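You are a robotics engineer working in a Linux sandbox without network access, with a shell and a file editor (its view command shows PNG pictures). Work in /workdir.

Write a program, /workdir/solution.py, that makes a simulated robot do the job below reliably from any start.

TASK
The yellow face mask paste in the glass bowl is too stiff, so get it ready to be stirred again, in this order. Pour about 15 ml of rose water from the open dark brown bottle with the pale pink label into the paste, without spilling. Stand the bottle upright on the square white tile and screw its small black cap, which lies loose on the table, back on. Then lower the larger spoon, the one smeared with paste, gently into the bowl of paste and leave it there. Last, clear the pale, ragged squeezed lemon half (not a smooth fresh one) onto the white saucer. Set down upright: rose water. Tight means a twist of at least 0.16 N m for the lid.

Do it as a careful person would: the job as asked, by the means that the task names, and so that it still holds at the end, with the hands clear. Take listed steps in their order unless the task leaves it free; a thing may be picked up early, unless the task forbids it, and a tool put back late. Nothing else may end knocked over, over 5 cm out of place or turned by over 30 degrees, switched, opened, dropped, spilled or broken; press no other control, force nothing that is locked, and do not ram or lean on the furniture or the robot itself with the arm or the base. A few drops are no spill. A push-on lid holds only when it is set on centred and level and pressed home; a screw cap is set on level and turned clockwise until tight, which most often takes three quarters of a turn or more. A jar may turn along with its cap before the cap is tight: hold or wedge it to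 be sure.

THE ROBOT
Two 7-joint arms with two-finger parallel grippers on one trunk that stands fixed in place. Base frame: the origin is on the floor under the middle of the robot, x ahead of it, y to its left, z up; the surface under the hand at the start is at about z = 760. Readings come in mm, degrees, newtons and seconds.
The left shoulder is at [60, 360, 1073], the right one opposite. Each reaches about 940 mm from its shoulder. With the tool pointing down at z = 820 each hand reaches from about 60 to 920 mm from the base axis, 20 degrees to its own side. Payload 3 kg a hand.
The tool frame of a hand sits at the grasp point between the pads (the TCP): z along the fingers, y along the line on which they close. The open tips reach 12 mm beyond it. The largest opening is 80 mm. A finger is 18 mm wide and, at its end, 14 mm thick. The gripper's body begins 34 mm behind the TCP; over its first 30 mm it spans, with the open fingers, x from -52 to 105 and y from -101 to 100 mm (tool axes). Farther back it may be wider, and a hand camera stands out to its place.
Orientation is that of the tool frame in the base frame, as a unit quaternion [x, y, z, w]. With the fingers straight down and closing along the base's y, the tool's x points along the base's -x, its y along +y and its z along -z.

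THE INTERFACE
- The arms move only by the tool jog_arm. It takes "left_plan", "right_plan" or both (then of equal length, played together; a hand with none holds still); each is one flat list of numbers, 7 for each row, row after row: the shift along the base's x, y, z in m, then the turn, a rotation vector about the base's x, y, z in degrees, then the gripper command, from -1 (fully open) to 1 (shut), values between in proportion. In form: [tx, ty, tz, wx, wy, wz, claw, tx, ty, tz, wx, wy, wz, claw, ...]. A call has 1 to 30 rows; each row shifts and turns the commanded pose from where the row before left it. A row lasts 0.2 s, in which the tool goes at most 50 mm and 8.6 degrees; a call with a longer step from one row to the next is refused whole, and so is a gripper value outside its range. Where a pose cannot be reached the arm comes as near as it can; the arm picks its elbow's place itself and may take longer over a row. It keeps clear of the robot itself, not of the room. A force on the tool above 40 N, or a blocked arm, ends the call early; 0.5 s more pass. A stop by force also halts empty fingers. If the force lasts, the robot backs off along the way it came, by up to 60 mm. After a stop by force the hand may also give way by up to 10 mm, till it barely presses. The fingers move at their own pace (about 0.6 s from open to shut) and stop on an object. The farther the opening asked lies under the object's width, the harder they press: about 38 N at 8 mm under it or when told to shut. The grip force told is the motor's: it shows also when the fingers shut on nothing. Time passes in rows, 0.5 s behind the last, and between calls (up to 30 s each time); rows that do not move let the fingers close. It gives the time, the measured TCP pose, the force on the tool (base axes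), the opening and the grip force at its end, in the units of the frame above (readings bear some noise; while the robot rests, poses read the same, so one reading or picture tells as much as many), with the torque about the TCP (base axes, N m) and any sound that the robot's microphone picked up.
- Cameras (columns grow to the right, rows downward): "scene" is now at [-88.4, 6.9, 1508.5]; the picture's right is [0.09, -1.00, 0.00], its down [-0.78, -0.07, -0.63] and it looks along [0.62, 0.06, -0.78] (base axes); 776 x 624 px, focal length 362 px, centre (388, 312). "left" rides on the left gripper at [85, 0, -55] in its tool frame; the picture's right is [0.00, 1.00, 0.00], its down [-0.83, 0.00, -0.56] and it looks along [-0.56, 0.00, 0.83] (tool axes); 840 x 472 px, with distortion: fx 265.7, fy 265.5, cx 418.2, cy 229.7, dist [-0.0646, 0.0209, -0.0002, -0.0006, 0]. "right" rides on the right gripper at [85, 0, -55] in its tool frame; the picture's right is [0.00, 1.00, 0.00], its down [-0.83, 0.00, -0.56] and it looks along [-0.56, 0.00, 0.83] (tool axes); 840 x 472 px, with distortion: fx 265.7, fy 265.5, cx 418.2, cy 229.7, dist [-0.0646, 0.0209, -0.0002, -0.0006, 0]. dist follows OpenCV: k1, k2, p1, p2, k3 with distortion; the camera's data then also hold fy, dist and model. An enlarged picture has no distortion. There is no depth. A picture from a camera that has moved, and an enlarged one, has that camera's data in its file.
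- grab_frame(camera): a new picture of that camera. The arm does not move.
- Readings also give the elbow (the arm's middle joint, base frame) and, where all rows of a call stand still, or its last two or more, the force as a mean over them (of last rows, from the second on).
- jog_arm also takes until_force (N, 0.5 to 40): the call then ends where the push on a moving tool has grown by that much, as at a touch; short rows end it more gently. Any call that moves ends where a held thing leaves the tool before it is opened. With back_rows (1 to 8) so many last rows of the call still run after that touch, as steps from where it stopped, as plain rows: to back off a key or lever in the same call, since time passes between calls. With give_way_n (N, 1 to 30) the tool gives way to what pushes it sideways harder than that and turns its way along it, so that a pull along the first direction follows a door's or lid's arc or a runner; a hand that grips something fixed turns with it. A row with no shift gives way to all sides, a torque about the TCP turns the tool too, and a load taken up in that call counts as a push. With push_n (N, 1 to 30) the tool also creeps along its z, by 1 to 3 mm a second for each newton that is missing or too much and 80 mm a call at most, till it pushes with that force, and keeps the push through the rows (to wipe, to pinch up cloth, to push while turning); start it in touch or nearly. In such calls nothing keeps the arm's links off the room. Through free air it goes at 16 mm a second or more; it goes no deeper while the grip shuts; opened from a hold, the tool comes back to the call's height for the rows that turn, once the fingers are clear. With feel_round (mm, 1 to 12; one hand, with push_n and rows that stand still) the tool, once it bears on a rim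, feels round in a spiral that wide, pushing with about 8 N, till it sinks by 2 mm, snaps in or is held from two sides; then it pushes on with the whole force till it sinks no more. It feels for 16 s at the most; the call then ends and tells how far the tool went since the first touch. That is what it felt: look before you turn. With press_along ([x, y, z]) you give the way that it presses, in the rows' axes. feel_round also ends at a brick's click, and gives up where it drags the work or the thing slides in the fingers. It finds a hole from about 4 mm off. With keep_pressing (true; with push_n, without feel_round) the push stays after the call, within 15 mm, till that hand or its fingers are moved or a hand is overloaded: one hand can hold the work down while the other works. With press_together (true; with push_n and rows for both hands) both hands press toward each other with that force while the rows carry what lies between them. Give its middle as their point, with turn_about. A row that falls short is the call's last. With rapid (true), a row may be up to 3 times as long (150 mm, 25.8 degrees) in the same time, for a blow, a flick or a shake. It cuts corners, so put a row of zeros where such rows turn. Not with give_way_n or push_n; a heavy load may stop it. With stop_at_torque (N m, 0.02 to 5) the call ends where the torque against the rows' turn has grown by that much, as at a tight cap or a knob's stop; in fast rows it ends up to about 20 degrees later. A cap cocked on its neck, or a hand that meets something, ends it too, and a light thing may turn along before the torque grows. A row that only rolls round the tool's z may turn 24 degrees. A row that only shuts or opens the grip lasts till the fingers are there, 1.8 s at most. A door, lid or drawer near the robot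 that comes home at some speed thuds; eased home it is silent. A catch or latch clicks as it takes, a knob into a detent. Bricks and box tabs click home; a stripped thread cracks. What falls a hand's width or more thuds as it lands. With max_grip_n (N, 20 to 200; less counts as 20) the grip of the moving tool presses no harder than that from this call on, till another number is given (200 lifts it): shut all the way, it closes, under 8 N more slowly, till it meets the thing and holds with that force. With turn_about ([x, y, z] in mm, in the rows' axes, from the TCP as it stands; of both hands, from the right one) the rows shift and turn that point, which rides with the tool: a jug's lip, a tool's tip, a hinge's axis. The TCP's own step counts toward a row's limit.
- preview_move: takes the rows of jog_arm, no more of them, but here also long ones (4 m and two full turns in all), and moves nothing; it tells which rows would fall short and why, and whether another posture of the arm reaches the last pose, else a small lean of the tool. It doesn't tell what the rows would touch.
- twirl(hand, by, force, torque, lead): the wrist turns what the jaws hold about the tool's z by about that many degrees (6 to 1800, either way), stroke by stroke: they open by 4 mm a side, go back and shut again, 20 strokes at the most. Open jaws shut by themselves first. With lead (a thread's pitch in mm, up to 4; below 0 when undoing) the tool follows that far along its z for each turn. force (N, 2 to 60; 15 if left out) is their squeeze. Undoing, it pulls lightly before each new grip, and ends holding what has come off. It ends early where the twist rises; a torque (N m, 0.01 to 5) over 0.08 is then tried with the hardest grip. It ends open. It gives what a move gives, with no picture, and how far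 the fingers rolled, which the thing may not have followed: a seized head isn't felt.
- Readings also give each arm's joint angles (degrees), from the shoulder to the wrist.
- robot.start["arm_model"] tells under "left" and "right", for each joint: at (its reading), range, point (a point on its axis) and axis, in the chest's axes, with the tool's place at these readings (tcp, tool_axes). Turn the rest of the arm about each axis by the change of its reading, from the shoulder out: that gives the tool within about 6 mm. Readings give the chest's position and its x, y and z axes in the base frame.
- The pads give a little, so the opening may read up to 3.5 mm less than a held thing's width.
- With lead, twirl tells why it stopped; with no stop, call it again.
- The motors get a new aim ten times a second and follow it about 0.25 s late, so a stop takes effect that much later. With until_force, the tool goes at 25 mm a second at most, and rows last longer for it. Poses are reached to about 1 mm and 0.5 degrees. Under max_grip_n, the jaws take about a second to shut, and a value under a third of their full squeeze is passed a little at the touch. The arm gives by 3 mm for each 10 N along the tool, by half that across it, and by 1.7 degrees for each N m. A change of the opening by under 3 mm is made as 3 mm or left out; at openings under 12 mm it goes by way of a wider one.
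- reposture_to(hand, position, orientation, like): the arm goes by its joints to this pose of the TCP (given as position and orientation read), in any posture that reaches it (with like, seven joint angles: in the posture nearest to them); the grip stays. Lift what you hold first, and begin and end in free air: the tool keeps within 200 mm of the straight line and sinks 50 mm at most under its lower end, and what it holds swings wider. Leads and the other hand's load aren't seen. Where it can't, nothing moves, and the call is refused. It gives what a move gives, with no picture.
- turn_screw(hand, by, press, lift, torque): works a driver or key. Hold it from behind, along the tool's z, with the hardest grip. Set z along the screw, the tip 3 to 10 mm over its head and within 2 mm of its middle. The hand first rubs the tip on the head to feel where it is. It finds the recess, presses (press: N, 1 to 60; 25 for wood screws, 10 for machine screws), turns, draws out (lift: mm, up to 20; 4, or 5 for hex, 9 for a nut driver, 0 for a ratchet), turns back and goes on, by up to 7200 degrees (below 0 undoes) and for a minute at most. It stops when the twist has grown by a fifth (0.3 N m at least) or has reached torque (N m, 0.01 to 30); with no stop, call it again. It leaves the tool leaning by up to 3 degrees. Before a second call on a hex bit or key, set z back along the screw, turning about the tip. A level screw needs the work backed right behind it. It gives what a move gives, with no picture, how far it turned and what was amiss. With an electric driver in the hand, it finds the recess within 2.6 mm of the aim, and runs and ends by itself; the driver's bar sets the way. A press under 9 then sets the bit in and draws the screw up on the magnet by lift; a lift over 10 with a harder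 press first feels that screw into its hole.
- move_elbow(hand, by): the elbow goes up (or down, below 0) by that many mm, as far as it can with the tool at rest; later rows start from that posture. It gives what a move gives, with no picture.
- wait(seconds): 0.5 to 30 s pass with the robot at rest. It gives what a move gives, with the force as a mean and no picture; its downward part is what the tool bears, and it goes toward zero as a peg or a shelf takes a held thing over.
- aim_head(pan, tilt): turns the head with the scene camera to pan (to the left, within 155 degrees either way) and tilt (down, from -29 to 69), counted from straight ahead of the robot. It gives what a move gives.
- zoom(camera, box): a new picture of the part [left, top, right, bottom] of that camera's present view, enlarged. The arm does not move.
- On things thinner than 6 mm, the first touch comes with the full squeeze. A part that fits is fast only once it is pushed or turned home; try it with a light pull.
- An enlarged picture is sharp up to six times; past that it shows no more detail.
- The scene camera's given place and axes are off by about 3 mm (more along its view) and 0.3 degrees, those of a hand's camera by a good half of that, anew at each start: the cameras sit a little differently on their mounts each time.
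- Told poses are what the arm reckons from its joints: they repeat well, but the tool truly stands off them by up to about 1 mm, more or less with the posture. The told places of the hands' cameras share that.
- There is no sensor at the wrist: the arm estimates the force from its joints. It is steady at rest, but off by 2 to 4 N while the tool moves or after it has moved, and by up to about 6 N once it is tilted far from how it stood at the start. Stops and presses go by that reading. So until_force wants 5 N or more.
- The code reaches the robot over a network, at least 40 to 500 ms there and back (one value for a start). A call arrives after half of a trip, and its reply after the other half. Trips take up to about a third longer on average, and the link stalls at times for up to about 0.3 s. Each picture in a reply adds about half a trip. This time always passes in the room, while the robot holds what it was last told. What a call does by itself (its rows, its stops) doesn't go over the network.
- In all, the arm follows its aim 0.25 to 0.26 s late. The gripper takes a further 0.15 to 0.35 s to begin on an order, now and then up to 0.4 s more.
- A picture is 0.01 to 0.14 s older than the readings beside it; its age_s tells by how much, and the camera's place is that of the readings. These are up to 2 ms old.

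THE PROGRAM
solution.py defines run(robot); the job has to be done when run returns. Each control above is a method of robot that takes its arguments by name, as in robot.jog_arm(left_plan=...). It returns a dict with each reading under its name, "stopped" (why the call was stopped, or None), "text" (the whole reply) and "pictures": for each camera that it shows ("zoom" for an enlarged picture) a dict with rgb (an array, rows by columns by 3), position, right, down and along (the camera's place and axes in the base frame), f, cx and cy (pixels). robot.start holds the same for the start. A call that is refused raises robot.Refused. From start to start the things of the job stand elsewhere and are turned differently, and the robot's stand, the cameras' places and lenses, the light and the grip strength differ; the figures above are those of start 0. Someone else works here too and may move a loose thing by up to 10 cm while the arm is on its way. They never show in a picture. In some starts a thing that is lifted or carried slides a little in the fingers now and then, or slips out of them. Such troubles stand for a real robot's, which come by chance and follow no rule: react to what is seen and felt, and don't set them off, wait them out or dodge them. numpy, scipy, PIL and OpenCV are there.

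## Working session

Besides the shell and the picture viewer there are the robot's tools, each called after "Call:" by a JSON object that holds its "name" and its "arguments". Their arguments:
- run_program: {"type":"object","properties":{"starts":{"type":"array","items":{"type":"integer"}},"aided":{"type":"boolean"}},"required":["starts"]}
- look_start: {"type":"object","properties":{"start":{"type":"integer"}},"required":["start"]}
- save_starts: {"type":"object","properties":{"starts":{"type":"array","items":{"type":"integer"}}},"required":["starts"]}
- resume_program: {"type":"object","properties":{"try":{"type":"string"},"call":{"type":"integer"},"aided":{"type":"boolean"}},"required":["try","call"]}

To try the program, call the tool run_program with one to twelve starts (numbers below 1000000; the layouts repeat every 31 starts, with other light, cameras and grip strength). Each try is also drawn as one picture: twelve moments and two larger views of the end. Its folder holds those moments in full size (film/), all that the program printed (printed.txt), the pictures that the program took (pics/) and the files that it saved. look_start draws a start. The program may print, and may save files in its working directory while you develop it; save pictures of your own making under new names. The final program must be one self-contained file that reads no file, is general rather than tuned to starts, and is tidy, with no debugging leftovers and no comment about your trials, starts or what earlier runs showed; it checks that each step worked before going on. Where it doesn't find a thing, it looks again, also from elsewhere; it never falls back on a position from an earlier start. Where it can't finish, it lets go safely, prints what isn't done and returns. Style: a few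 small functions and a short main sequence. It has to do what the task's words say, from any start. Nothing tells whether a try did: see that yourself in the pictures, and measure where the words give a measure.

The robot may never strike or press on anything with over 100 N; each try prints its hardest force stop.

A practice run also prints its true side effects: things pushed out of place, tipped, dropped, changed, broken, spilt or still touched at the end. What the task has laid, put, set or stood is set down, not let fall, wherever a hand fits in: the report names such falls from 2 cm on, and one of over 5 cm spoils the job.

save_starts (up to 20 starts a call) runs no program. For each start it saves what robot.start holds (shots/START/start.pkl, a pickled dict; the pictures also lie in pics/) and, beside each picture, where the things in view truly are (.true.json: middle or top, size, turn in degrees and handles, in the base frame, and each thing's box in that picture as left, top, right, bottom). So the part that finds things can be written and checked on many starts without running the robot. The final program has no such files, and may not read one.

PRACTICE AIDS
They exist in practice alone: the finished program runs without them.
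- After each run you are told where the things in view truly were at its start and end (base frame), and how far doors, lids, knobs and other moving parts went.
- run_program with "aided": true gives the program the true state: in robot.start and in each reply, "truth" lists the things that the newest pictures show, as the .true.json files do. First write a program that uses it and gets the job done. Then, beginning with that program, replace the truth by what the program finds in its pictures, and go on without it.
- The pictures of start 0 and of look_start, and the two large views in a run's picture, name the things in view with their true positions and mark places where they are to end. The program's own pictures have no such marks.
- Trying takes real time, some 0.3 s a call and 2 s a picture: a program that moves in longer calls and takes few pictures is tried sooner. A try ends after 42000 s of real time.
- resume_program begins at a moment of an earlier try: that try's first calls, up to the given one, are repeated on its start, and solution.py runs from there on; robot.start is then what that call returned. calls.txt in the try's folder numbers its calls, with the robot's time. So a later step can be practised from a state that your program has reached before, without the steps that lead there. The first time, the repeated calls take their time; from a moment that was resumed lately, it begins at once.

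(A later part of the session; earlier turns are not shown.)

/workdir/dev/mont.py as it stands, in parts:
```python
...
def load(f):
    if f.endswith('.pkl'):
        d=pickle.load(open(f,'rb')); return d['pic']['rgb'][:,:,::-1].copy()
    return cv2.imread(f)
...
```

```bash
cd /workdir; ls; ls dev runs; cat dev/base.py
```

```text
dev
m1.png
m2.png
m3.png
pics
runs
shots
solution.py
start0
dev:
base.py
e1.py
e10.py
e2.py
e3.py
e4.py
e5.py
e6.py
e7.py
e8.py
e9.py
g1.py
g2.py
k1.py
mont.py

runs:
003_start2
004_start2
005_start2
006_start2
007_start2
008_start2
009_start2
010_start2
011_start2
012_start2
013_start2
import numpy as np, cv2, pickle, os, time
from scipy.spatial.transform import Rotation as Rot

def unit(v):
    v=np.asarray(v,float); return v/np.linalg.norm(v)

def frame(z, y):
    z=unit(z); y=np.asarray(y,float); y=unit(y-z*(y@z)); return np.column_stack([np.cross(y,z),y,z])

def down(yaw=0.0, lean=0.0):
    R=np.diag([-1.0,1.0,-1.0])
    return Rot.from_euler('z',yaw,degrees=True).as_matrix()@Rot.from_euler('y',-lean,degrees=True).as_matrix()@R

class Bot:
    def __init__(s, robot):
        s.r=robot; s.last=robot.start; s.n=0
        s.claw={h:1-2*min(robot.start[h+'_width'],80)/80 for h in('left','right')}
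        for h in s.claw:
            if robot.start[h+'_gripper_force']>3: s.claw[h]=1.0
            s.claw[h]=float(np.clip(s.claw[h],-1,1))
    def pose(s,h):
        return np.array(s.last[h+'_position'],float), Rot.from_quat(s.last[h+'_orientation']).as_matrix()
    def rows(s,h,p,R,speed=40,turn=8,claw=None,n=None):
        p0,R0=s.pose(h)
        d=np.asarray(p,float)-p0; w=Rot.from_matrix(R@R0.T).as_rotvec(degrees=True)
        n=n or int(max(1,np.ceil(np.linalg.norm(d)/speed),np.ceil(np.linalg.norm(w)/turn)))
        if claw is not None: s.claw[h]=claw
        return [list(d/n/1000)+list(w/n)+[s.claw[h]] for _ in range(n)]
    def jog(s,h,rows,**kw):
        for i in range(0,len(rows),30):
            s.last=s.r.jog_arm(**{h+'_plan':[float(x) for r in rows[i:i+30] for x in r]},**kw)
            if s.last['stopped']: print('STOPPED',s.last['stopped']); break
        return s.last
    def go(s,h,p,R=None,speed=40,turn=8,claw=None,**kw):
        if R is None: R=s.pose(h)[1]
        o=s.jog(h,s.rows(h,p,R,speed,turn,claw),**kw)
        p1,R1=s.pose(h)
        e=np.linalg.norm(p1-p); a=np.degrees(Rot.from_matrix(R1@R.T).magnitude())
        print(f"t={o['t']} go {h} {np.round(p)} err {e:.1f} mm {a:.1f} deg joints {o[h+'_joint angles']} F {o[h+'_wrist_force']} w {o[h+'_width']}")
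        return o
    def grip(s,h,claw,n=1,**kw):
        s.claw[h]=claw
        o=s.jog(h,[[0]*6+[claw]]*n,**kw)
        print('grip',h,o[h+'_width'],o[h+'_gripper_force'])
        return o
    def pic(s,cam,name=None,box=None):
        if box is not None:
            H,W=s.r.start['pictures'][cam]['rgb'].shape[:2] if cam in s.r.start['pictures'] else ((624,776) if cam=='scene' else (472,840))
            box=np.clip(box,0,[W,H,W,H])
        o=s.r.zoom(camera=cam,box=[int(b) for b in box]) if box is not None else s.r.grab_frame(camera=cam)
        p=o['pictures']['zoom' if box is not None else cam]
        if name:
            pickle.dump({'pic':p,'truth':o.get('truth'),'state':{k:v for k,v in s.last.items() if k not in('pictures','truth')}},open(name+'.pkl','wb'))
        s.o=o
        return p

def project(pic,P):
    d=np.asarray(P,float)-pic['position']
    z=d@pic['along']; x=d@pic['right']/z; y=d@pic['down']/z
    if pic.get('dist') is not None:
        k1,k2,p1,p2,k3=pic['dist']; r2=x*x+y*y; g=1+k1*r2+k2*r2**2+k3*r2**3
        x,y=x*g+2*p1*x*y+p2*(r2+2*x*x), y*g+p1*(r2+2*y*y)+2*p2*x*y
    return np.stack([pic['cx']+pic['f']*x,pic['cy']+pic.get('fy',pic['f'])*y],-1)

def box_round(pic,P,r):
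    u,v=project(pic,P); k=r*pic['f']/((np.asarray(P)-pic['position'])@pic['along'])
    return [u-k,v-k,u+k,v+k]

def truth(o,name):
    t=o['truth']
    if isinstance(t,dict): t=t.get('things',t)
    for x in t:
        if x['name']==name and (name!='lid' or abs(x['size'][0]-33)<3): return x

class Kin:
    def __init__(s,start,h):
        m=start['arm_model'][h]; c=np.array(start['chest position']); A=np.array(start['chest axes']).T
        s.at=np.radians(m['at']); s.lim=np.radians(m['range'])
        s.pt=np.array(m['point'])@A.T+c; s.ax=np.array([unit(a) for a in m['axis']])@A.T
        s.tcp=A@np.array(m['tcp'])+c; s.R=A@np.array(m['tool_axes']).T
    def fk(s,q):
        R=np.eye(3); t=np.zeros(3); P=[];W=[]
        Rs=Rot.from_rotvec(s.ax*(q-s.at)[:,None]).as_matrix()
        for i in range(7):
            P.append(R@s.pt[i]+t); W.append(R@s.ax[i])
            t=t+R@(s.pt[i]-Rs[i]@s.pt[i]); R=R@Rs[i]
        return R@s.tcp+t,R@s.R,np.array(P),np.array(W)
    def ik(s,p,R,q,iters=60):
        q=q.copy()
        for _ in range(iters):
            p0,R0,P,W=s.fk(q)
            e=np.r_[(p-p0)/300,Rot.from_matrix(R@R0.T).as_rotvec()]
            if np.abs(e).max()<1e-3: return q,True
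            J=np.vstack([np.cross(W,p0-P).T/300,W.T])
            dq=J.T@np.linalg.solve(J@J.T+1e-3*np.eye(6),e)
            q=np.clip(q+dq*min(1,0.3/np.abs(dq).max()),s.lim[:,0],s.lim[:,1])
        return q,False
    def follow(s,q,p,R,step=40,turn=8):
        p0,R0,_,_=s.fk(q); w=Rot.from_matrix(R@R0.T).as_rotvec()
        n=int(max(1,np.linalg.norm(p-p0)/step+1,np.degrees(np.linalg.norm(w))/turn+1))
        for k in range(1,n+1):
            q,ok=s.ik(p0+(p-p0)*k/n,Rot.from_rotvec(w*k/n).as_matrix()@R0,q)
        return q,ok

def side(yaw,phi):
    a,f=np.radians([yaw,phi])
    z=np.array([np.cos(a)*np.cos(f),np.sin(a)*np.cos(f),-np.sin(f)])
    return frame(z,[np.sin(a),-np.cos(a),0])

CAM=np.array([85,0,-55.])
def cam_at(R,c): return np.asarray(c,float)-R@CAM

def path_rows(b,h,poses):
    p0,R0=b.pose(h); rows=[]
    for p,R in poses:
        rows.append(list((p-p0)/1000)+list(Rot.from_matrix(R@R0.T).as_rotvec(degrees=True))+[b.claw[h]]); p0,R0=p,R
    return rows

def extra(o): return [l for l in o['text'].split('\n') if not l.startswith(('left_','right_','chest','head','t:'))]
def show(o,h,*names):
    print('   t',o['t'],'P',o[h+'_position'],'F',o[h+'_wrist_force'],'T',o[h+'_torque'],'w',o[h+'_width'],o[h+'_gripper_force'],'q7',o[h+'_joint angles'][6],extra(o))
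    for n in names:
        t=truth(o,n); print('      ',t and {k:v for k,v in t.items() if k not in('size','box')})

def plane_view(pic,c,half,res,R=np.eye(3)):
    n=int(2*half/res); g=(np.arange(n)-(n-1)/2)*res
    P=np.asarray(c)+g[None,:,None]*R[:,0]+g[:,None,None]*R[:,1]
    uv=project(pic,P).astype(np.float32)
    return cv2.remap(pic['rgb'],uv[...,0],uv[...,1],cv2.INTER_LINEAR)
```

```bash
cd /workdir; for f in dev/e5.py dev/e6.py dev/e7.py dev/e8.py dev/e10.py dev/mont.py; do echo "=== $f"; cat $f; done
```

```text
=== dev/e5.py
def run(robot):
    b=Bot(robot); b.claw['left']=1
    h='left'; R=down(-30)
    for off in [(1.2,0.6),(1.2,1.6),(2.2,0.6),(1.2,-0.4),(0.2,0.6),(1.2,2.6),(3.2,0.6)]:
        c=np.array([512+off[0],-106+off[1],890])
        b.go(h,c,R); b.go(h,c,R)
        p,_=b.pose(h)
        o=b.jog(h,[[0,0,-0.002,0,0,0,1]]*12,until_force=5); b.pic(h); o['truth']=b.o['truth']; print('OFF',off,p); show(o,h,'lid','rose water bottle')
        p,_=b.pose(h); b.go(h,np.r_[p[:2],891],speed=10)
=== dev/e6.py
def run(robot):
    b=Bot(robot); b.claw['left']=1
    h='left'
    o=b.grip(h,1,max_grip_n=70); show(o,h,'lid','rose water bottle')
    for k in range(5):
        for i in range(6):
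            o=b.jog(h,[[0,0,0,0,0,-10,1]]*3+[[0]*6+[1]]*3,push_n=25); show(o,h)
            l,bt=truth(o,'lid'),truth(o,'rose water bottle'); print('        cap',l['centre'],l['yaw'],l['tilt'],'bottle',bt['centre'],bt['yaw'],bt['tilt'])
        b.grip(h,-0.3)
        b.jog(h,[[0,0,0,0,0,20,-0.3]]*9)
        o=b.grip(h,1); show(o,h)
=== dev/e7.py
def run(robot):
    b=Bot(robot); b.claw['left']=1
    h='left'
    def rep(o):
        show(o,h)
        l,bt=truth(o,'lid'),truth(o,'rose water bottle'); print('        cap',l['centre'],l['yaw'],l['tilt'],'bottle',bt['centre'],bt['yaw'],bt['tilt'],'rel',(l['yaw']-bt['yaw'])%360)
    for k in range(4):
        rep(b.jog(h,[[0]*6+[1]]*5,push_n=30))
        for i in range(6):
            rep(b.jog(h,[[0,0,0,0,0,-5,1]]*6,push_n=30,stop_at_torque=[0.5,0.5,0.3,0.2][k]))
        p,R=b.pose(h)
        rep(b.jog(h,[[0]*6+[1]]*8,push_n=1))
        rep(b.grip(h,-0.3))
        b.go(h,[513.5,-105.5,869],down(-30),turn=8)
        rep(b.grip(h,1))
=== dev/e8.py
def run(robot):
    b=Bot(robot); b.claw['left']=1; b.claw['right']=-1
    def rep(o,h='left'):
        l,bt=truth(o,'lid'),truth(o,'rose water bottle')
        print('t',o['t'],'Tl',o['left_torque'],'Tr',o['right_torque'],'F',o['left_wrist_force'],'q7',o['left_joint angles'][6],'cap',l['centre'],l['yaw'],l['tilt'],'bottle',bt['centre'],bt['yaw'],bt['tilt'],'rel',(l['yaw']-bt['yaw'])%360,[e[:150] for e in extra(o) if 'allow' not in e and 'so far' not in e])
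    rep(b.jog('left',[[0]*6+[1]]*8,push_n=1))
    B=np.array(truth(b.last,'rose water bottle')['centre'])
    h='right'
    for phi,hg in [(22,45),(15,40),(10,35),(5,35)]:
        R=side(90,phi); G=np.r_[B[:2],767+hg]
        b.go(h,G-R[:,2]*100+[0,0,10],R)
        rows=b.rows(h,G,R,speed=10)
        print(phi,hg,robot.preview_move(right_plan=[float(x) for r in rows for x in r])['text'])
    R=side(90,10); G=np.r_[B[:2],767+35]
    b.go(h,G-R[:,2]*100,R)
    o=b.go(h,G,R,speed=8,until_force=8); print(extra(o))
    p=b.pic('scene'); b.pic('scene','s1',box_round(p,B+[0,-50,50],160))
    for a in (-10,-20,-30,-45,-60,10,20,30,45,60):
        print(a,robot.preview_move(left_plan=[0,0,0,0,0,a,1])['text'])
    b.pic('left','l'); b.pic('right','r')
=== dev/e10.py
def run(robot):
    b=Bot(robot); b.claw['left']=1; b.claw['right']=-1
    def rep(o,h='left'):
        l,bt=truth(o,'lid'),truth(o,'rose water bottle')
        print('t',o['t'],'Tl',o['left_torque'][2],'Tr',o['right_torque'][2],'q7',o['left_joint angles'][6],'cap',l['centre'],l['yaw'],'bottle',bt['centre'],bt['yaw'],'rel',(l['yaw']-bt['yaw'])%360,[e[:150] for e in extra(o) if 'allow' not in e and 'so far' not in e])
    rep(b.jog('left',[[0]*6+[1]]*8,push_n=1))
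    p,R=b.pose('left'); b.go('left',p+[0,0,150],speed=20)
    h='right'
    b.jog(h,[[0,0,0,*(-20*b.pose(h)[1][:,2]*-1*-1),-1]]*9)
    print(b.last['right_joint angles'])
    B=np.array(truth(b.last,'rose water bottle')['centre'])
    R=side(90,0)@np.diag([-1,-1,1.]); G=B+[0,0,-15]
    b.go(h,G-R[:,2]*100,R)
    o=b.go(h,G,R,speed=15); b.grip(h,1)
    p=b.pic('scene'); b.pic('scene','s1',box_round(p,B+[0,-50,50],160))
    for i in range(40):
        rep(b.jog('left',[[0,0,0,0,0,-1.5,1]]*2+[[0]*6+[1]]*2))
=== dev/mont.py
import sys,pickle,cv2,numpy as np
def load(f):
    if f.endswith('.pkl'):
        d=pickle.load(open(f,'rb')); return d['pic']['rgb'][:,:,::-1].copy()
    return cv2.imread(f)
def mont(ims,cols,w=776,gamma=1.0,names=None):
    out=[]
    for i,im in enumerate(ims):
        im=cv2.resize(im,(w,int(round(im.shape[0]*w/im.shape[1]))),interpolation=cv2.INTER_AREA if im.shape[1]>w else cv2.INTER_CUBIC)
        if im.ndim==2: im=cv2.cvtColor(im,cv2.COLOR_GRAY2BGR)
        if gamma!=1: im=(255*(im/255.)**gamma).astype(np.uint8)
        if names: cv2.putText(im,names[i],(4,14),0,0.45,(0,255,255),1)
        out.append(im)
    rows=[]
    for i in range(0,len(out),cols):
        r=out[i:i+cols]; h=max(x.shape[0] for x in r)
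        r=[np.pad(x,((0,h-x.shape[0]),(0,0),(0,0))) for x in r]
        r+= [np.zeros((h,w,3),np.uint8)]*(cols-len(r))
        rows.append(np.hstack(r))
    return np.vstack(rows)
if __name__=='__main__':
    out,cols,w,g=sys.argv[1],int(sys.argv[2]),int(sys.argv[3]),float(sys.argv[4])
    fs=sys.argv[5:]
    cv2.imwrite(out,mont([load(f) for f in fs],cols,w,g,[f.split('/')[-1] for f in fs]))
```

View /workdir/start0/pics/000_scene.png

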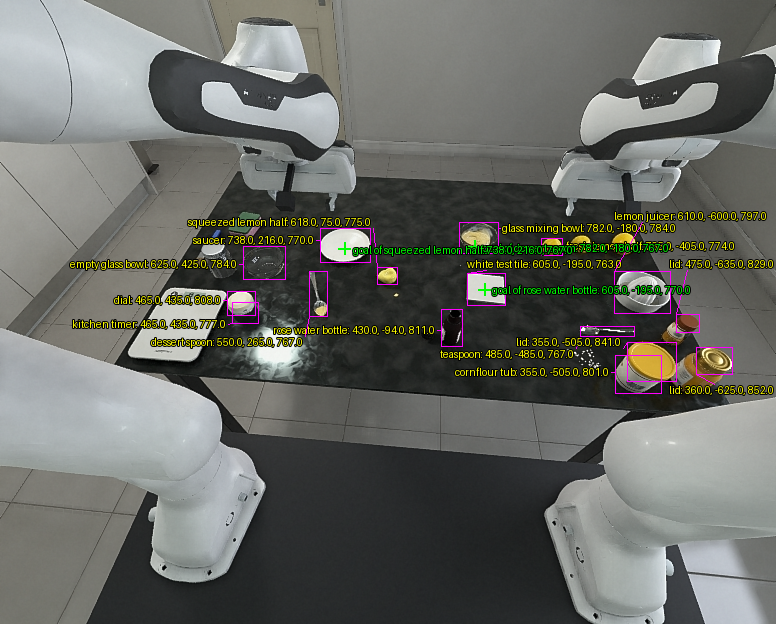

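```bash
cd /workdir; cat dev/e2.py dev/e3.py dev/e4.py dev/g1.py dev/g2.py; ls shots/2/pics; python3 -c "
import json;d=json.load(open('shots/2/pics/000_scene.true.json'));print(json.dumps(d)[:6000])"
```

```text
def run(robot):
    b=Bot(robot)
    S=robot.start
    T={n:np.array(truth(S,n)['centre']) for n in ['rose water bottle','glass mixing bowl','dessert spoon','squeezed lemon half','saucer','white test tile']}
    B=T['rose water bottle']; M=np.r_[B[:2],863]
    o=robot.preview_move(right_plan=[0.1,0,-0.1,0,0,0,-1, 0.4,0,0,0,0,0,-1]); print(o)
    o=robot.preview_move(right_plan=[0.0,0.4,-0.06,0,0,0,-1]); print(o)
    o=robot.preview_move(right_plan=[0.0,0.0,-0.06,0,-60,0,-1,0,0,0,0,0,60,-1]); print(o)
    for a in (0,8,16,24):
        R=down(0); c=M+[-100*np.tan(np.radians(a)),0,100]
        b.go('right',cam_at(R,c),R)
        p=b.pic('right')
        b.pic('right',f'lev{a}',box_round(p,M,22))
    R=side(90,22); G=np.r_[B[:2],810]
    b.go('right',G-R[:,2]*70+[0,0,120],R)
    b.go('right',G-R[:,2]*70,R)
    p=b.pic('right','pre'); b.pic('right','prez',box_round(p,B,70))
    b.go('right',G,R,speed=20)
    b.grip('right',1,max_grip_n=30)
    p=b.pic('right','held'); b.pic('right','heldz',box_round(p,M,30))
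    p=b.pic('scene'); b.pic('scene','heldscene',box_round(p,G+[0,-80,50],170))
    R2=side(-20,35)
    b.go('left',[400,-100,1000],R2)
    b.go('left',[400,-170,900],R2)
    p=b.pic('left','fromleft');  b.pic('left','fromleftz',box_round(p,G+[0,-40,30],130)); b.pic('left','fromleftz2',box_round(p,B,65))
    print(b.last['text'])
def run(robot):
    b=Bot(robot); b.claw['right']=1
    h='right'; Bw=np.array([816,-71,808.])
    p,R=b.pose(h); M=R.T@(np.array([569,-248,863.])-p); ax=R.T@np.array([0,0,1.]); fw=R.T@np.array([0,1.,0])
    lip=M+12*fw
    yaw=60; d=np.array([np.cos(np.radians(yaw)),np.sin(np.radians(yaw)),0])
    def pose(th):
        R=side(yaw,22+th); L=Bw-15*d+[0,0,np.interp(th,[0,50,70,90],[125,65,40,25])]
        return L-R@lip,R
    def shot(name):
        p,R=b.pose(h); pic=b.pic(h,name+'_full'); b.pic(h,name,box_round(pic,p+R@M,19))
    shot('l0')
    b.go(h,p+[0,0,80],speed=20)
    b.go(h,*pose(0),speed=25,turn=5)
    shot('l1')
    b.jog(h,path_rows(b,h,[pose(t) for t in range(5,51,5)]))
    shot('t50')
    for th in (60,65,70,74,78,82):
        o=b.jog(h,path_rows(b,h,[pose(t) for t in (th-3,th-1,th)]))
        print(th,o['t'],o['right_joint angles'],o['right_wrist_force'],[l for l in o['text'].split('\n') if not l.startswith(('left','right','chest','head','t:'))])
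        b.pic(h,f't{th}_a')
        o=robot.wait(seconds=3); print('   ',o['right_wrist_force'],o['right_torque'],[l for l in o['text'].split('\n') if not l.startswith(('left','right','chest','head','t:'))])
        b.pic(h,f't{th}_b')
    b.jog(h,path_rows(b,h,[pose(t) for t in np.linspace(75,0,16)]))
    shot('l2')
    p=b.pic('scene'); b.pic('scene','bowl',box_round(p,Bw,100))
def run(robot):
    b=Bot(robot); b.claw['right']=1
    h='right'; T=np.array([512,-106,767.]); C=np.array([390,-90,770.])
    p,R=b.pose(h)
    b.go(h,p+[0,0,40],speed=20)
    b.go(h,np.r_[T[:2],p[2]+20],speed=25)
    o=b.go(h,np.r_[T[:2],p[2]+3],speed=3,until_force=5); show(o,h,'rose water bottle')
    b.grip(h,-1)
    p,R=b.pose(h)
    b.go(h,p-R[:,2]*70); b.go(h,p-R[:,2]*70+[0,-100,150])
    b.go('left',[450,200,1000]); b.go('left',C+[0,0,160],down(-30))
    h='left'
    b.go(h,C+[0,0,50]); o=b.go(h,C+[0,0,6],speed=15)
    o=b.grip(h,1,max_grip_n=30); show(o,h,'lid')
    b.go(h,C+[0,0,160]); p=b.pic(h,'c0')
    o=b.go(h,T+[0,0,103+16+15]); p=b.pic(h,'c1'); show(b.last,h); print([t for t in b.o['truth'] if t['name'] in('lid','rose water bottle')])
    p=b.pic('scene'); b.pic('scene','s1',box_round(p,T+[0,0,100],60))
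    o=b.go(h,T+[0,0,103-10],speed=3,until_force=6); show(o,h,'lid','rose water bottle')
    p=b.pic(h,'c2'); print([t for t in b.o['truth'] if t['name'] in('lid','rose water bottle')])
    p=b.pic('scene'); b.pic('scene','s2',box_round(p,T+[0,0,100],60))
    for i in range(4):
        o=b.jog(h,[[0,0,0,0,0,-10,1]]*3,push_n=8); b.pic(h); o['truth']=b.o['truth']; show(o,h,'lid','rose water bottle')
    b.pic('scene','s3',box_round(p,T+[0,0,100],60))
exec(open('dev/base.py').read())
import sys; sys.path.insert(0,'dev'); from mont import mont
def plane_view(pic,c,half,res,R=np.eye(3)):
    n=int(2*half/res); g=(np.arange(n)-(n-1)/2)*res
    P=np.asarray(c)+g[None,:,None]*R[:,0]+g[:,None,None]*R[:,1]
    uv=project(pic,P).astype(np.float32)
    return cv2.remap(pic['rgb'],uv[...,0],uv[...,1],cv2.INTER_LINEAR)
ims=[]
for f in ['005_start2/lev0','005_start2/lev8','005_start2/lev16','005_start2/lev24','006_start2/l0','005_start2/heldz']:
    d=pickle.load(open(f'runs/{f}.pkl','rb')); pic=d['pic']
    im=plane_view(pic,[569,-248,863],20,0.08)[:,:,::-1].copy()
    for r in (12,14): cv2.circle(im,(250,250),int(r/0.08),(0,255,0),1)
    ims.append(im); print(pic['position'],pic['f'],pic['rgb'].shape)
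cv2.imwrite('m2.png',mont(ims,3,500,0.6))
exec(open('dev/base.py').read())
import sys; sys.path.insert(0,'dev'); from mont import mont
ims=[]
for f,ax in [('lz1',0),('lz2',1)]:
    d=pickle.load(open(f'runs/012_start2/{f}.pkl','rb')); pic=d['pic']; s=d['state']
    p=np.array(s['right_position']); R=Rot.from_quat(s['right_orientation']).as_matrix()
    im=plane_view(pic,p-R[:,2]*100,130,0.3125,np.column_stack([R[:,ax],R[:,2],R[:,2]]))[:,:,::-1].copy()
    for k in range(-120,121,20):
        u=int((k+130)/0.3125); cv2.line(im,(u,0),(u,831),(0,200,0),1); cv2.line(im,(0,u),(831,u),(0,200,0),1)
        cv2.putText(im,str(k),(u+2,825),0,0.4,(0,255,255)); cv2.putText(im,str(k-100),(2,u-2),0,0.4,(0,255,255))
    ims.append(im)
cv2.imwrite('m2.png',mont(ims,2,832,0.8))
000_left.json
000_left.png
000_left.true.json
000_right.json
000_right.png
000_right.true.json
000_scene.json
000_scene.png
000_scene.true.json
{"time_s": 0.0, "things": [{"name": "rose water bottle", "centre": [569.0, -248.0, 811.0], "size": [43.0, 43.0, 103.0], "yaw": 38.0, "tilt": 0, "foot_top_z": [760.0, 863.0], "box": [482, 244, 504, 277]}, {"name": "glass mixing bowl", "centre": [816.0, -71.0, 784.0], "size": [114.0, 112.0, 48.0], "yaw": 4.0, "tilt": 0, "foot_top_z": [760.0, 808.0], "box": [414, 192, 449, 220]}, {"name": "white test tile", "centre": [512.0, -106.0, 763.0], "size": [100.0, 100.0, 7.0], "yaw": 52.0, "tilt": 0, "foot_top_z": [760.0, 767.0], "box": [418, 265, 466, 303]}, {"name": "dessert spoon", "centre": [371.0, 127.0, 767.0], "size": [176.0, 35.0, 14.0], "yaw": -82.0, "tilt": 0, "foot_top_z": [760.0, 774.0], "handles": [[367.0, 152.0, 768.0]], "box": [323, 311, 389, 324]}, {"name": "squeezed lemon half", "centre": [568.0, 25.0, 775.0], "corners": [[544.0, 29.0, 777.0], [569.0, 2.0, 777.0], [598.0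, 17.0, 777.0], [561.0, 53.0, 772.0]], "top_z": 792.0, "box": [388, 255, 406, 271]}, {"name": "saucer", "centre": [776.0, 176.0, 770.0], "size": [150.0, 146.0, 20.0], "yaw": -129.0, "tilt": 0, "foot_top_z": [760.0, 780.0], "box": [334, 200, 379, 230]}, {"name": "empty glass bowl", "centre": [575.0, 375.0, 784.0], "size": [114.0, 112.0, 48.0], "yaw": 90.0, "tilt": 0, "foot_top_z": [760.0, 808.0], "box": [261, 235, 300, 267]}, {"name": "lid", "centre": [390.0, -90.0, 770.0], "size": [33.0, 33.0, 20.0], "yaw": 90.0, "tilt": 0, "foot_top_z": [760.0, 780.0], "box": [430, 310, 444, 324]}, {"name": "dial", "centre": [415.0, 385.0, 808.0], "moves": "turns", "axis": [0.0, 0.0, -1.0], "pivot": [415.0, 385.0, 799.0], "now": 0.0, "shut_open": [0.0, 355.0], "box": [249, 280, 275, 303]}, {"name": "lid", "centre": [305.0, -555.0, 841.0], "size": [92.0, 92.0, 10.0], "yaw": 110.0, "tilt": 0, "foot_top_z": [836.0, 846.0], "box": [622, 327, 667, 363]}, {"name": "teaspoon", "centre": [435.0, -535.0, 767.0], "size": [140.0, 29.0, 14.0], "yaw": 98.0, "tilt": 0, "foot_top_z": [760.0, 774.0], "handles": [[438.0, -554.0, 767.0]], "box": [576, 310, 625, 319]}, {"name": "kitchen timer", "centre": [415.0, 385.0, 777.0], "size": [62.0, 62.0, 34.0], "yaw": 70.0, "tilt": 0, "foot_top_z": [760.0, 794.0], "box": [253, 292, 278, 309]}, {"name": "lid", "centre": [565.0, 500.0, 842.0], "size": [61.0, 61.0, 15.0], "yaw": 90.0, "tilt": 0, "foot_top_z": [834.0, 849.0], "box": [222, 230, 245, 249]}]}
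```

```bash
cd /workdir; cat > dev/layouts.py <<'E'
import json,pickle,glob,numpy as np
def layout(s):
    T={}
    for f in sorted(glob.glob(f'/workdir/shots/{s}/pics/*.true.json')):
        for t in json.load(open(f))['things']:
            n=t['name']
            if n=='lid': n='cap' if abs(t['size'][0]-33)<3 else 'lid%d'%t['size'][0]
            T[n]=t
    return T
def start(s): return pickle.load(open(f'/workdir/shots/{s}/start.pkl','rb'))
if __name__=='__main__':
    for s in range(31):
        T=layout(s); S=start(s)
        def g(n):
            t=T.get(n); 
            return '      --      ' if t is None else '%4d,%4d,%4d'%(t['centre'][0],t['centre'][1],t.get('yaw',0))
        print('%2d'%s,' | '.join(g(n) for n in ['rose water bottle','glass mixing bowl','white test tile','cap','dessert spoon','squeezed lemon half','saucer']),np.round(S['left_position']),np.round(S['right_position']),S['head pan, tilt'])
E
python3 dev/layouts.py; python3 -c "
import sys;sys.path.insert(0,'dev')
from layouts import *
print(sorted({n for s in range(31) for n in layout(s)}))
S=start(2);print(S.keys());print(S['text'][:1500])"
```

```text
 0  430, -94,  88 |  782,-180, 173 |  605,-195,  -4 |       --       |  550, 265,-158 |  618,  75,   0 |  738, 216, -84 [ 502.  224. 1086.] [ 550. -347. 1068.] [5.2, 51.2]
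 1  594,-227, 132 |  820, -79,  73 |  508, -89, 178 |  390, -90,  90 |  591, 180, 167 |  568,  25,   0 |  826, 137,  96 [ 555.  140. 1059.] [ 536. -311. 1127.] [0.3, 42.0]
 2  569,-248,  38 |  816, -71,   4 |  512,-106,  52 |  390, -90,  90 |  371, 127, -82 |  568,  25,   0 |  776, 176,-129 [ 571.  109. 1064.] [ 468. -298. 1131.] [4.6, 56.2]
 3  373, -97, -30 |  771, -71,-132 |  519,-190,  81 |  390,  10,  90 |  396, 273, -35 |  568, 125,   0 |  765, 193,-170 [ 598.  272. 1048.] [ 618. -262. 1119.] [4.0, 44.2]
 4  730,-258, -19 |  792, -62, -26 |  569,-188, -46 |  540,  10,  90 |  511, 309,-128 |  718, 125,   0 |  949, 341, 124 [ 570.  247. 1081.] [ 632. -245. 1126.] [11.7, 48.6]
 5  651,-141, -13 |  822, -11,  32 |  342,-227, 172 |       --       |  511, 320, 159 |  568, 125,   0 |  823, 281, -54 [ 615.  239. 1113.] [ 582. -306. 1065.] [-2.0, 53.5]
 6  541,-176, -89 |  678,-199,-128 |  382,-220, 179 |  390, -90,  90 |  335, 196,  97 |  568,  25,   0 |  768, 143, -43 [ 573.  192. 1072.] [ 562. -296. 1053.] [1.4, 55.7]
 7  657,-112,-153 |  861, -74, 164 |  616,-224, 169 |  540, -40,  90 |  534, 107, 149 |  718,  75,   0 |  878, 250, 118 [ 578.  189. 1043.] [ 471. -222. 1113.] [2.4, 41.8]
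 8  589, -31,-142 |  830, -14,-128 |  467,-246, 138 |  390,  10,  90 |  373, 185,-172 |  568, 125,   0 |  753, 207,  67 [ 516.  198. 1079.] [ 583. -231. 1101.] [9.2, 44.5]
 9  557, -31, -62 |  852,-106,-126 |  475,-225,  71 |  440, -40,  90 |  433, 155,-142 |  618,  75,   0 |  668, 268, -10 [ 601.  269. 1142.] [ 585. -199. 1144.] [6.7, 46.0]
10  789,-266,  94 |  658,-287, -80 |  495,-322,  -6 |  540,-140,  90 |  507,  -2, 145 |  718, -25,   0 |  736, 158,-156 [ 599.   98. 1095.] [ 522. -399. 1125.] [-15.7, 39.6]
11  374,-246,-125 |  758,-163,-123 |  343,-118,   6 |  390,  10,  90 |  474, 294,-171 |  568, 125,   0 |  771, 237,  98 [ 505.  124. 1129.] [ 566. -370. 1113.] [12.8, 47.9]
12  718,-142, -77 |  822, -74,-171 |  636, -45,-170 |  490,  10,  90 |  423, 257, 121 |  668, 125,   0 |  890, 276, 116 [ 654.  206. 1134.] [ 593. -271. 1081.] [-4.9, 51.1]
13  655,-112,-118 |  583, 106,  90 |  533,-128, -38 |  540,  10,  90 |  545, 301, -54 |  718, 125,   0 |  877,  80, -98 [ 511.  265. 1135.] [ 520. -185. 1056.] [4.2, 48.5]
14  479,-176, 162 |  625, -88,  17 |  369,-153, -90 |  390,  10,  90 |  412, 160, 179 |  568, 125,   0 |  756, 130, 151 [ 583.  141. 1074.] [ 471. -205. 1106.] [-10.9, 46.4]
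15  431,-128, 102 |  812, -84,  22 |  658,-213, -76 |  440, -40,  90 |  489, 281,-143 |  618,  75,   0 |  710, 251,  69 [ 482.  182. 1076.] [ 593. -354. 1092.] [-8.0, 52.8]
16  474,-230, -75 |  827,   1,  44 |  716,-187,-134 |  490,  10,  90 |  588, -83, -73 |  668, 125,   0 |  825, 231,  62 [ 591.  228. 1060.] [ 533. -314. 1090.] [6.4, 37.4]
17  661,-123,  40 |  790, -23,  23 |  478,-196,   5 |  390,  10,  90 |  318, 214,  52 |  568, 125,   0 |  751, 243, -33 [ 489.  255. 1061.] [ 502. -178. 1092.] [-4.4, 55.5]
18  691, -83, -84 |  676,-238,  68 |  419,-311, 157 |  390, -90,  90 |  354, 216, -55 |  568,  25,   0 |  814, 116,-167 [ 613.  219. 1123.] [ 536. -355. 1054.] [-10.7, 58.7]
19  494, 107, 125 |  719,-156,-104 |  392,-237,  79 |  440,  10,  90 |  383, 166, 103 |  618, 125,   0 |  879, 320,  69 [ 577.  336. 1119.] [ 531. -227. 1052.] [9.9, 41.4]
20  591, 100, 167 |  771,-102,  31 |  640,-284, -33 |  540, -40,  90 |  498, 272, 140 |  718,  75,   0 |  889, 210, -26 [ 584.  236. 1052.] [ 490. -215. 1145.] [-5.3, 51.7]
21  362,-141, -78 |  706,  25, 142 |  609,-188,  58 |  390,  10,  90 |  346, 185, -90 |  568, 125,   0 |  802, 225, -64 [ 596.  208. 1075.] [ 633. -205. 1075.] [-4.0, 48.1]
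22  514,  -2,-112 |  685, -81,  70 |  514,-295, -33 |  440, -40,  90 |  368, 117,-147 |  618,  75,   0 |  629, 229, 109 [ 623.  258. 1048.] [ 499. -250. 1057.] [8.4, 47.9]
23  782,-244, 168 |  890,-108, 101 |  577,-199, -39 |  540, -40,  90 |  527, 173,   8 |  718,  75,   0 |  911, 164,   6 [ 562.  144. 1134.] [ 578. -269. 1112.] [-7.8, 40.2]
24  537,-309,  27 |  843,-219,  34 |  587,-178,  38 |  440, -90,  90 |  413,  21, 151 |  618,  25,   0 |  582, 193,-178 [ 652.   47. 1045.] [ 464. -318. 1130.] [5.9, 40.8]
25  318,-113,  64 |  743,-140,  57 |  475,-124,   1 |  390, -90,  90 |  369,  83, 149 |  568,  25,   0 |  713, 118,-167 [ 596.  154. 1111.] [ 488. -275. 1069.] [-0.7, 47.7]
26  638,-123, -58 |  852,  36, -81 |  540,-251, 130 |  490,  10,  90 |  470, 289, -75 |  668, 125,   0 |  923, 356, -59 [ 541.  210. 1043.] [ 528. -216. 1039.] [8.8, 35.7]
27  397,-166,  74 |  688,-211, -52 |  499,-159, -96 |  390, -90,  90 |  376, 101, -90 |  568,  25,   0 |  639, 184,-116 [ 638.  193. 1102.] [ 530. -349. 1091.] [8.3, 58.7]
28  731,-128,  -5 |  826,-197, -92 |  479,-354,  69 |  490,-140,  90 |  439, 103, 123 |  668, -25,   0 |  885,   9, 178 [ 688.  125. 1135.] [ 604. -318. 1080.] [-3.0, 49.0]
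29  605,-199, -38 |  750,-108,-157 |  526,-103, -87 |  540,  10,  90 |  463, 175, -49 |  718, 126,   0 |  874, 258, 172 [ 533.  153. 1085.] [ 573. -266. 1084.] [4.4, 48.2]
30  537,-218, 163 |  706,-135,-159 |  396,-185,-117 |  440, -40,  90 |  412, 135,  84 |  618,  75,   0 |  728, 234, -53 [ 512.  112. 1140.] [ 506. -350. 1123.] [7.2, 55.9]
['cap', 'cornflour tub', 'dessert spoon', 'dial', 'empty glass bowl', 'fresh lemon half', 'glass mixing bowl', 'honey jar', 'kitchen timer', 'lemon', 'lemon juicer', 'lid40', 'lid60', 'lid61', 'lid92', 'rose water bottle', 'saucer', 'small glass jar', 'squeezed lemon half', 'teaspoon', 'turmeric jar', 'white test tile']
dict_keys(['stopped', 'text', 't', 'left_position', 'left_orientation', 'left_wrist_force', 'left_torque', 'left_width', 'left_gripper_force', 'left_joint angles', 'left_elbow', 'right_position', 'right_orientation', 'right_wrist_force', 'right_torque', 'right_width', 'right_gripper_force', 'right_joint angles', 'right_elbow', 'chest position', 'chest axes', 'head pan, tilt', 'pictures', 'arm_model'])
t: 0.0
left_position: [570.8, 109.4, 1064.1]
left_orientation: [0.0, 1.0, 0.0, 0.001]
left_wrist_force: [0.0, 0.0, 0.0]
left_torque: [0.0, 0.0, 0.0]
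left_width: 80.0
left_gripper_force: 0.0
left_joint angles: [21.1, 4.0, 5.2, 114.6, -0.4, 61.3, 26.5]
left_elbow: [154.0, 316.2, 1382.0]
right_position: [467.6, -297.5, 1130.7]
right_orientation: [0.0, 1.0, 0.0, 0.0]
right_wrist_force: [0.0, 0.0, 0.0]
right_torque: [0.0, 0.0, 0.0]
right_width: 80.0
right_gripper_force: 0.1
right_joint angles: [3.3, -26.1, 4.7, 136.3, 2.2, 69.8, 6.7]
right_elbow: [-4.9, -357.0, 1393.1]
chest position: [-0.0, 0.0, 1072.8]
chest axes: [[1.0, 0.0004, 0.0], [-0.0004, 1.0, 0.0], [0.0, 0.0, 1.0]]
head pan, tilt: [4.6, 56.2]
```

```bash
cd /workdir; python3 dev/g2.py; cat dev/k1.py | head -40; python3 -c "
import sys;sys.path.insert(0,'dev')
from layouts import *
S=start(2);print(S['arm_model']['right'])
T=layout(1)
for s in range(31):
    for n,t in layout(s).items():
        if n not in T: T[n]=dict(t,s=s)
for n,t in T.items(): print(n,{k:v for k,v in t.items() if k not in('box','name')})"
```

```text
exec(open('dev/base.py').read())
S=pickle.load(open('shots/2/start.pkl','rb'))
K=Kin(S,'right'); q=np.radians(S['right_joint angles'])
np.set_printoptions(precision=1,suppress=True,linewidth=150)
print(K.fk(q)[0],S['right_position'])
for p,real in [([509,-248,981],[4.8, -7.2, 9.1, 141.5, 1.6, 45.8, 12.8]),([589,-248,941],[3.9, 9.1, 8.1, 127.7, -1.8, 43.5, 13.1]),([816,-71,944],[19.0, 69.2, 7.1, 26.9, -6.8, 83.7, 22.2]),([390,-90,930],[21.5, -7.2, 18.1, 150.5, 3.7, 36.3, 36.5]),([390,-90,870],[20.7, 2.2, 18.3, 151.6, -1.1, 26.5, 40.1]),([500,-300,1000],[6.7, -12.3, 1.1, 144.0, 0.7, 48.1, 7.2])]:
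    q,ok=K.follow(q,np.array(p,float),down(0)); print(ok,np.degrees(q),real)
print(side(90,20))
for yaw in (0,45,60,90,120):
    q=np.radians(S['right_joint angles'])
    q,ok=K.follow(q,np.array([569,-248,950.]),side(yaw,22))
    q,ok=K.follow(q,np.array([569,-248,812.]),side(yaw,22))
    print(yaw,ok,np.degrees(q),K.fk(q)[2][[3,4,6]].ravel())
{'at': [3.29, -26.12, 4.7, 136.28, 2.21, 69.77, 6.72], 'range': [[-164.0, 164.0], [-99.0, 99.0], [-164.0, 164.0], [6.0, 174.0], [-164.0, 164.0], [-33.0, 179.0], [-209.0, 119.0]], 'point': [[60.0, -360.0, 0.0], [60.0, -360.0, 0.0], [-78.9, -368.0, 283.7], [-5.6, -357.0, 319.9], [380.2, -308.1, 264.5], [380.2, -308.1, 264.5], [467.6, -297.8, 157.5]], 'axis': [[0.0, 0.0, 1.0], [-0.0574, 0.9984, 0.0], [-0.4395, -0.0253, 0.8979], [-0.1307, 0.9908, -0.0361], [0.9318, 0.1103, -0.3458], [-0.1175, 0.9931, 0.0], [0.0, 0.0001, -1.0]], 'slides': [False, False, False, False, False, False, False], 'tcp': [467.6, -297.8, 57.5], 'tool_axes': [[-1.0, -0.0005, 0.0], [-0.0005, 1.0, 0.0001], [0.0, 0.0001, -1.0]]}
rose water bottle {'centre': [594.0, -227.0, 811.0], 'size': [43.0, 43.0, 103.0], 'yaw': 132.0, 'tilt': 0, 'foot_top_z': [760.0, 863.0]}
glass mixing bowl {'centre': [820.0, -79.0, 784.0], 'size': [114.0, 112.0, 48.0], 'yaw': 73.0, 'tilt': 0, 'foot_top_z': [760.0, 808.0]}
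white test tile {'centre': [508.0, -89.0, 763.0], 'size': [100.0, 100.0, 7.0], 'yaw': 178.0, 'tilt': 0, 'foot_top_z': [760.0, 767.0]}
dessert spoon {'centre': [591.0, 180.0, 767.0], 'size': [176.0, 35.0, 14.0], 'yaw': 167.0, 'tilt': 0, 'foot_top_z': [760.0, 774.0], 'handles': [[615.0, 175.0, 768.0]]}
squeezed lemon half {'centre': [568.0, 25.0, 775.0], 'corners': [[544.0, 29.0, 777.0], [569.0, 1.0, 777.0], [598.0, 17.0, 777.0], [561.0, 53.0, 772.0]], 'top_z': 792.0}
saucer {'centre': [826.0, 137.0, 770.0], 'size': [150.0, 146.0, 20.0], 'yaw': 96.0, 'tilt': 0, 'foot_top_z': [760.0, 780.0]}
empty glass bowl {'centre': [575.0, 375.0, 784.0], 'size': [114.0, 112.0, 48.0], 'yaw': 90.0, 'tilt': 0, 'foot_top_z': [760.0, 808.0]}
dial {'centre': [415.0, 385.0, 808.0], 'moves': 'turns', 'axis': [0.0, 0.0, -1.0], 'pivot': [415.0, 385.0, 799.0], 'now': 0.0, 'shut_open': [0.0, 355.0]}
kitchen timer {'centre': [415.0, 385.0, 777.0], 'size': [62.0, 62.0, 34.0], 'yaw': 70.0, 'tilt': 0, 'foot_top_z': [760.0, 794.0]}
cap {'centre': [390.0, -90.0, 770.0], 'size': [33.0, 33.0, 20.0], 'yaw': 90.0, 'tilt': 0, 'foot_top_z': [760.0, 780.0]}
lid61 {'centre': [565.0, 500.0, 842.0], 'size': [61.0, 61.0, 15.0], 'yaw': 90.0, 'tilt': 0, 'foot_top_z': [834.0, 849.0]}
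teaspoon {'centre': [435.0, -535.0, 767.0], 'size': [140.0, 29.0, 14.0], 'yaw': 98.0, 'tilt': 0, 'foot_top_z': [760.0, 774.0], 'handles': [[438.0, -554.0, 767.0]]}
fresh lemon half {'centre': [735.0, -455.0, 774.0], 'corners': [[708.0, -451.0, 766.0], [731.0, -482.0, 765.0], [762.0, -459.0, 765.0], [739.0, -428.0, 765.0]], 'top_z': 799.0}
lid92 {'centre': [305.0, -555.0, 841.0], 'size': [92.0, 92.0, 10.0], 'yaw': 110.0, 'tilt': 0, 'foot_top_z': [836.0, 846.0]}
small glass jar {'centre': [565.0, 500.0, 803.0], 'size': [68.0, 68.0, 86.0], 'yaw': 90.0, 'tilt': 0, 'foot_top_z': [760.0, 846.0]}
cornflour tub {'centre': [355.0, -505.0, 801.0], 'size': [84.0, 84.0, 82.0], 'yaw': 110.0, 'tilt': 0, 'foot_top_z': [760.0, 842.0], 's': 0}
lid40 {'centre': [475.0, -635.0, 829.0], 'size': [40.0, 40.0, 15.0], 'yaw': 130.0, 'tilt': 0, 'foot_top_z': [821.0, 836.0], 's': 0}
lemon juicer {'centre': [610.0, -600.0, 797.0], 'size': [127.0, 120.0, 75.0], 'yaw': 120.0, 'tilt': 0, 'foot_top_z': [760.0, 835.0], 's': 0}
lid60 {'centre': [360.0, -625.0, 852.0], 'size': [60.0, 59.0, 14.0], 'yaw': 125.0, 'tilt': 0, 'foot_top_z': [845.0, 859.0], 's': 0}
lemon {'centre': [750.0, -560.0, 788.0], 'size': [84.0, 58.0, 57.0], 'yaw': 160.0, 'tilt': 0, 'foot_top_z': [760.0, 817.0], 's': 5}
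turmeric jar {'centre': [425.0, -585.0, 796.0], 'size': [42.0, 42.0, 73.0], 'yaw': 130.0, 'tilt': 0, 'foot_top_z': [760.0, 833.0], 's': 5}
honey jar {'centre': [460.0, -575.0, 808.0], 'size': [70.0, 70.0, 96.0], 'yaw': 125.0, 'tilt': 0, 'foot_top_z': [760.0, 856.0], 's': 29}
```

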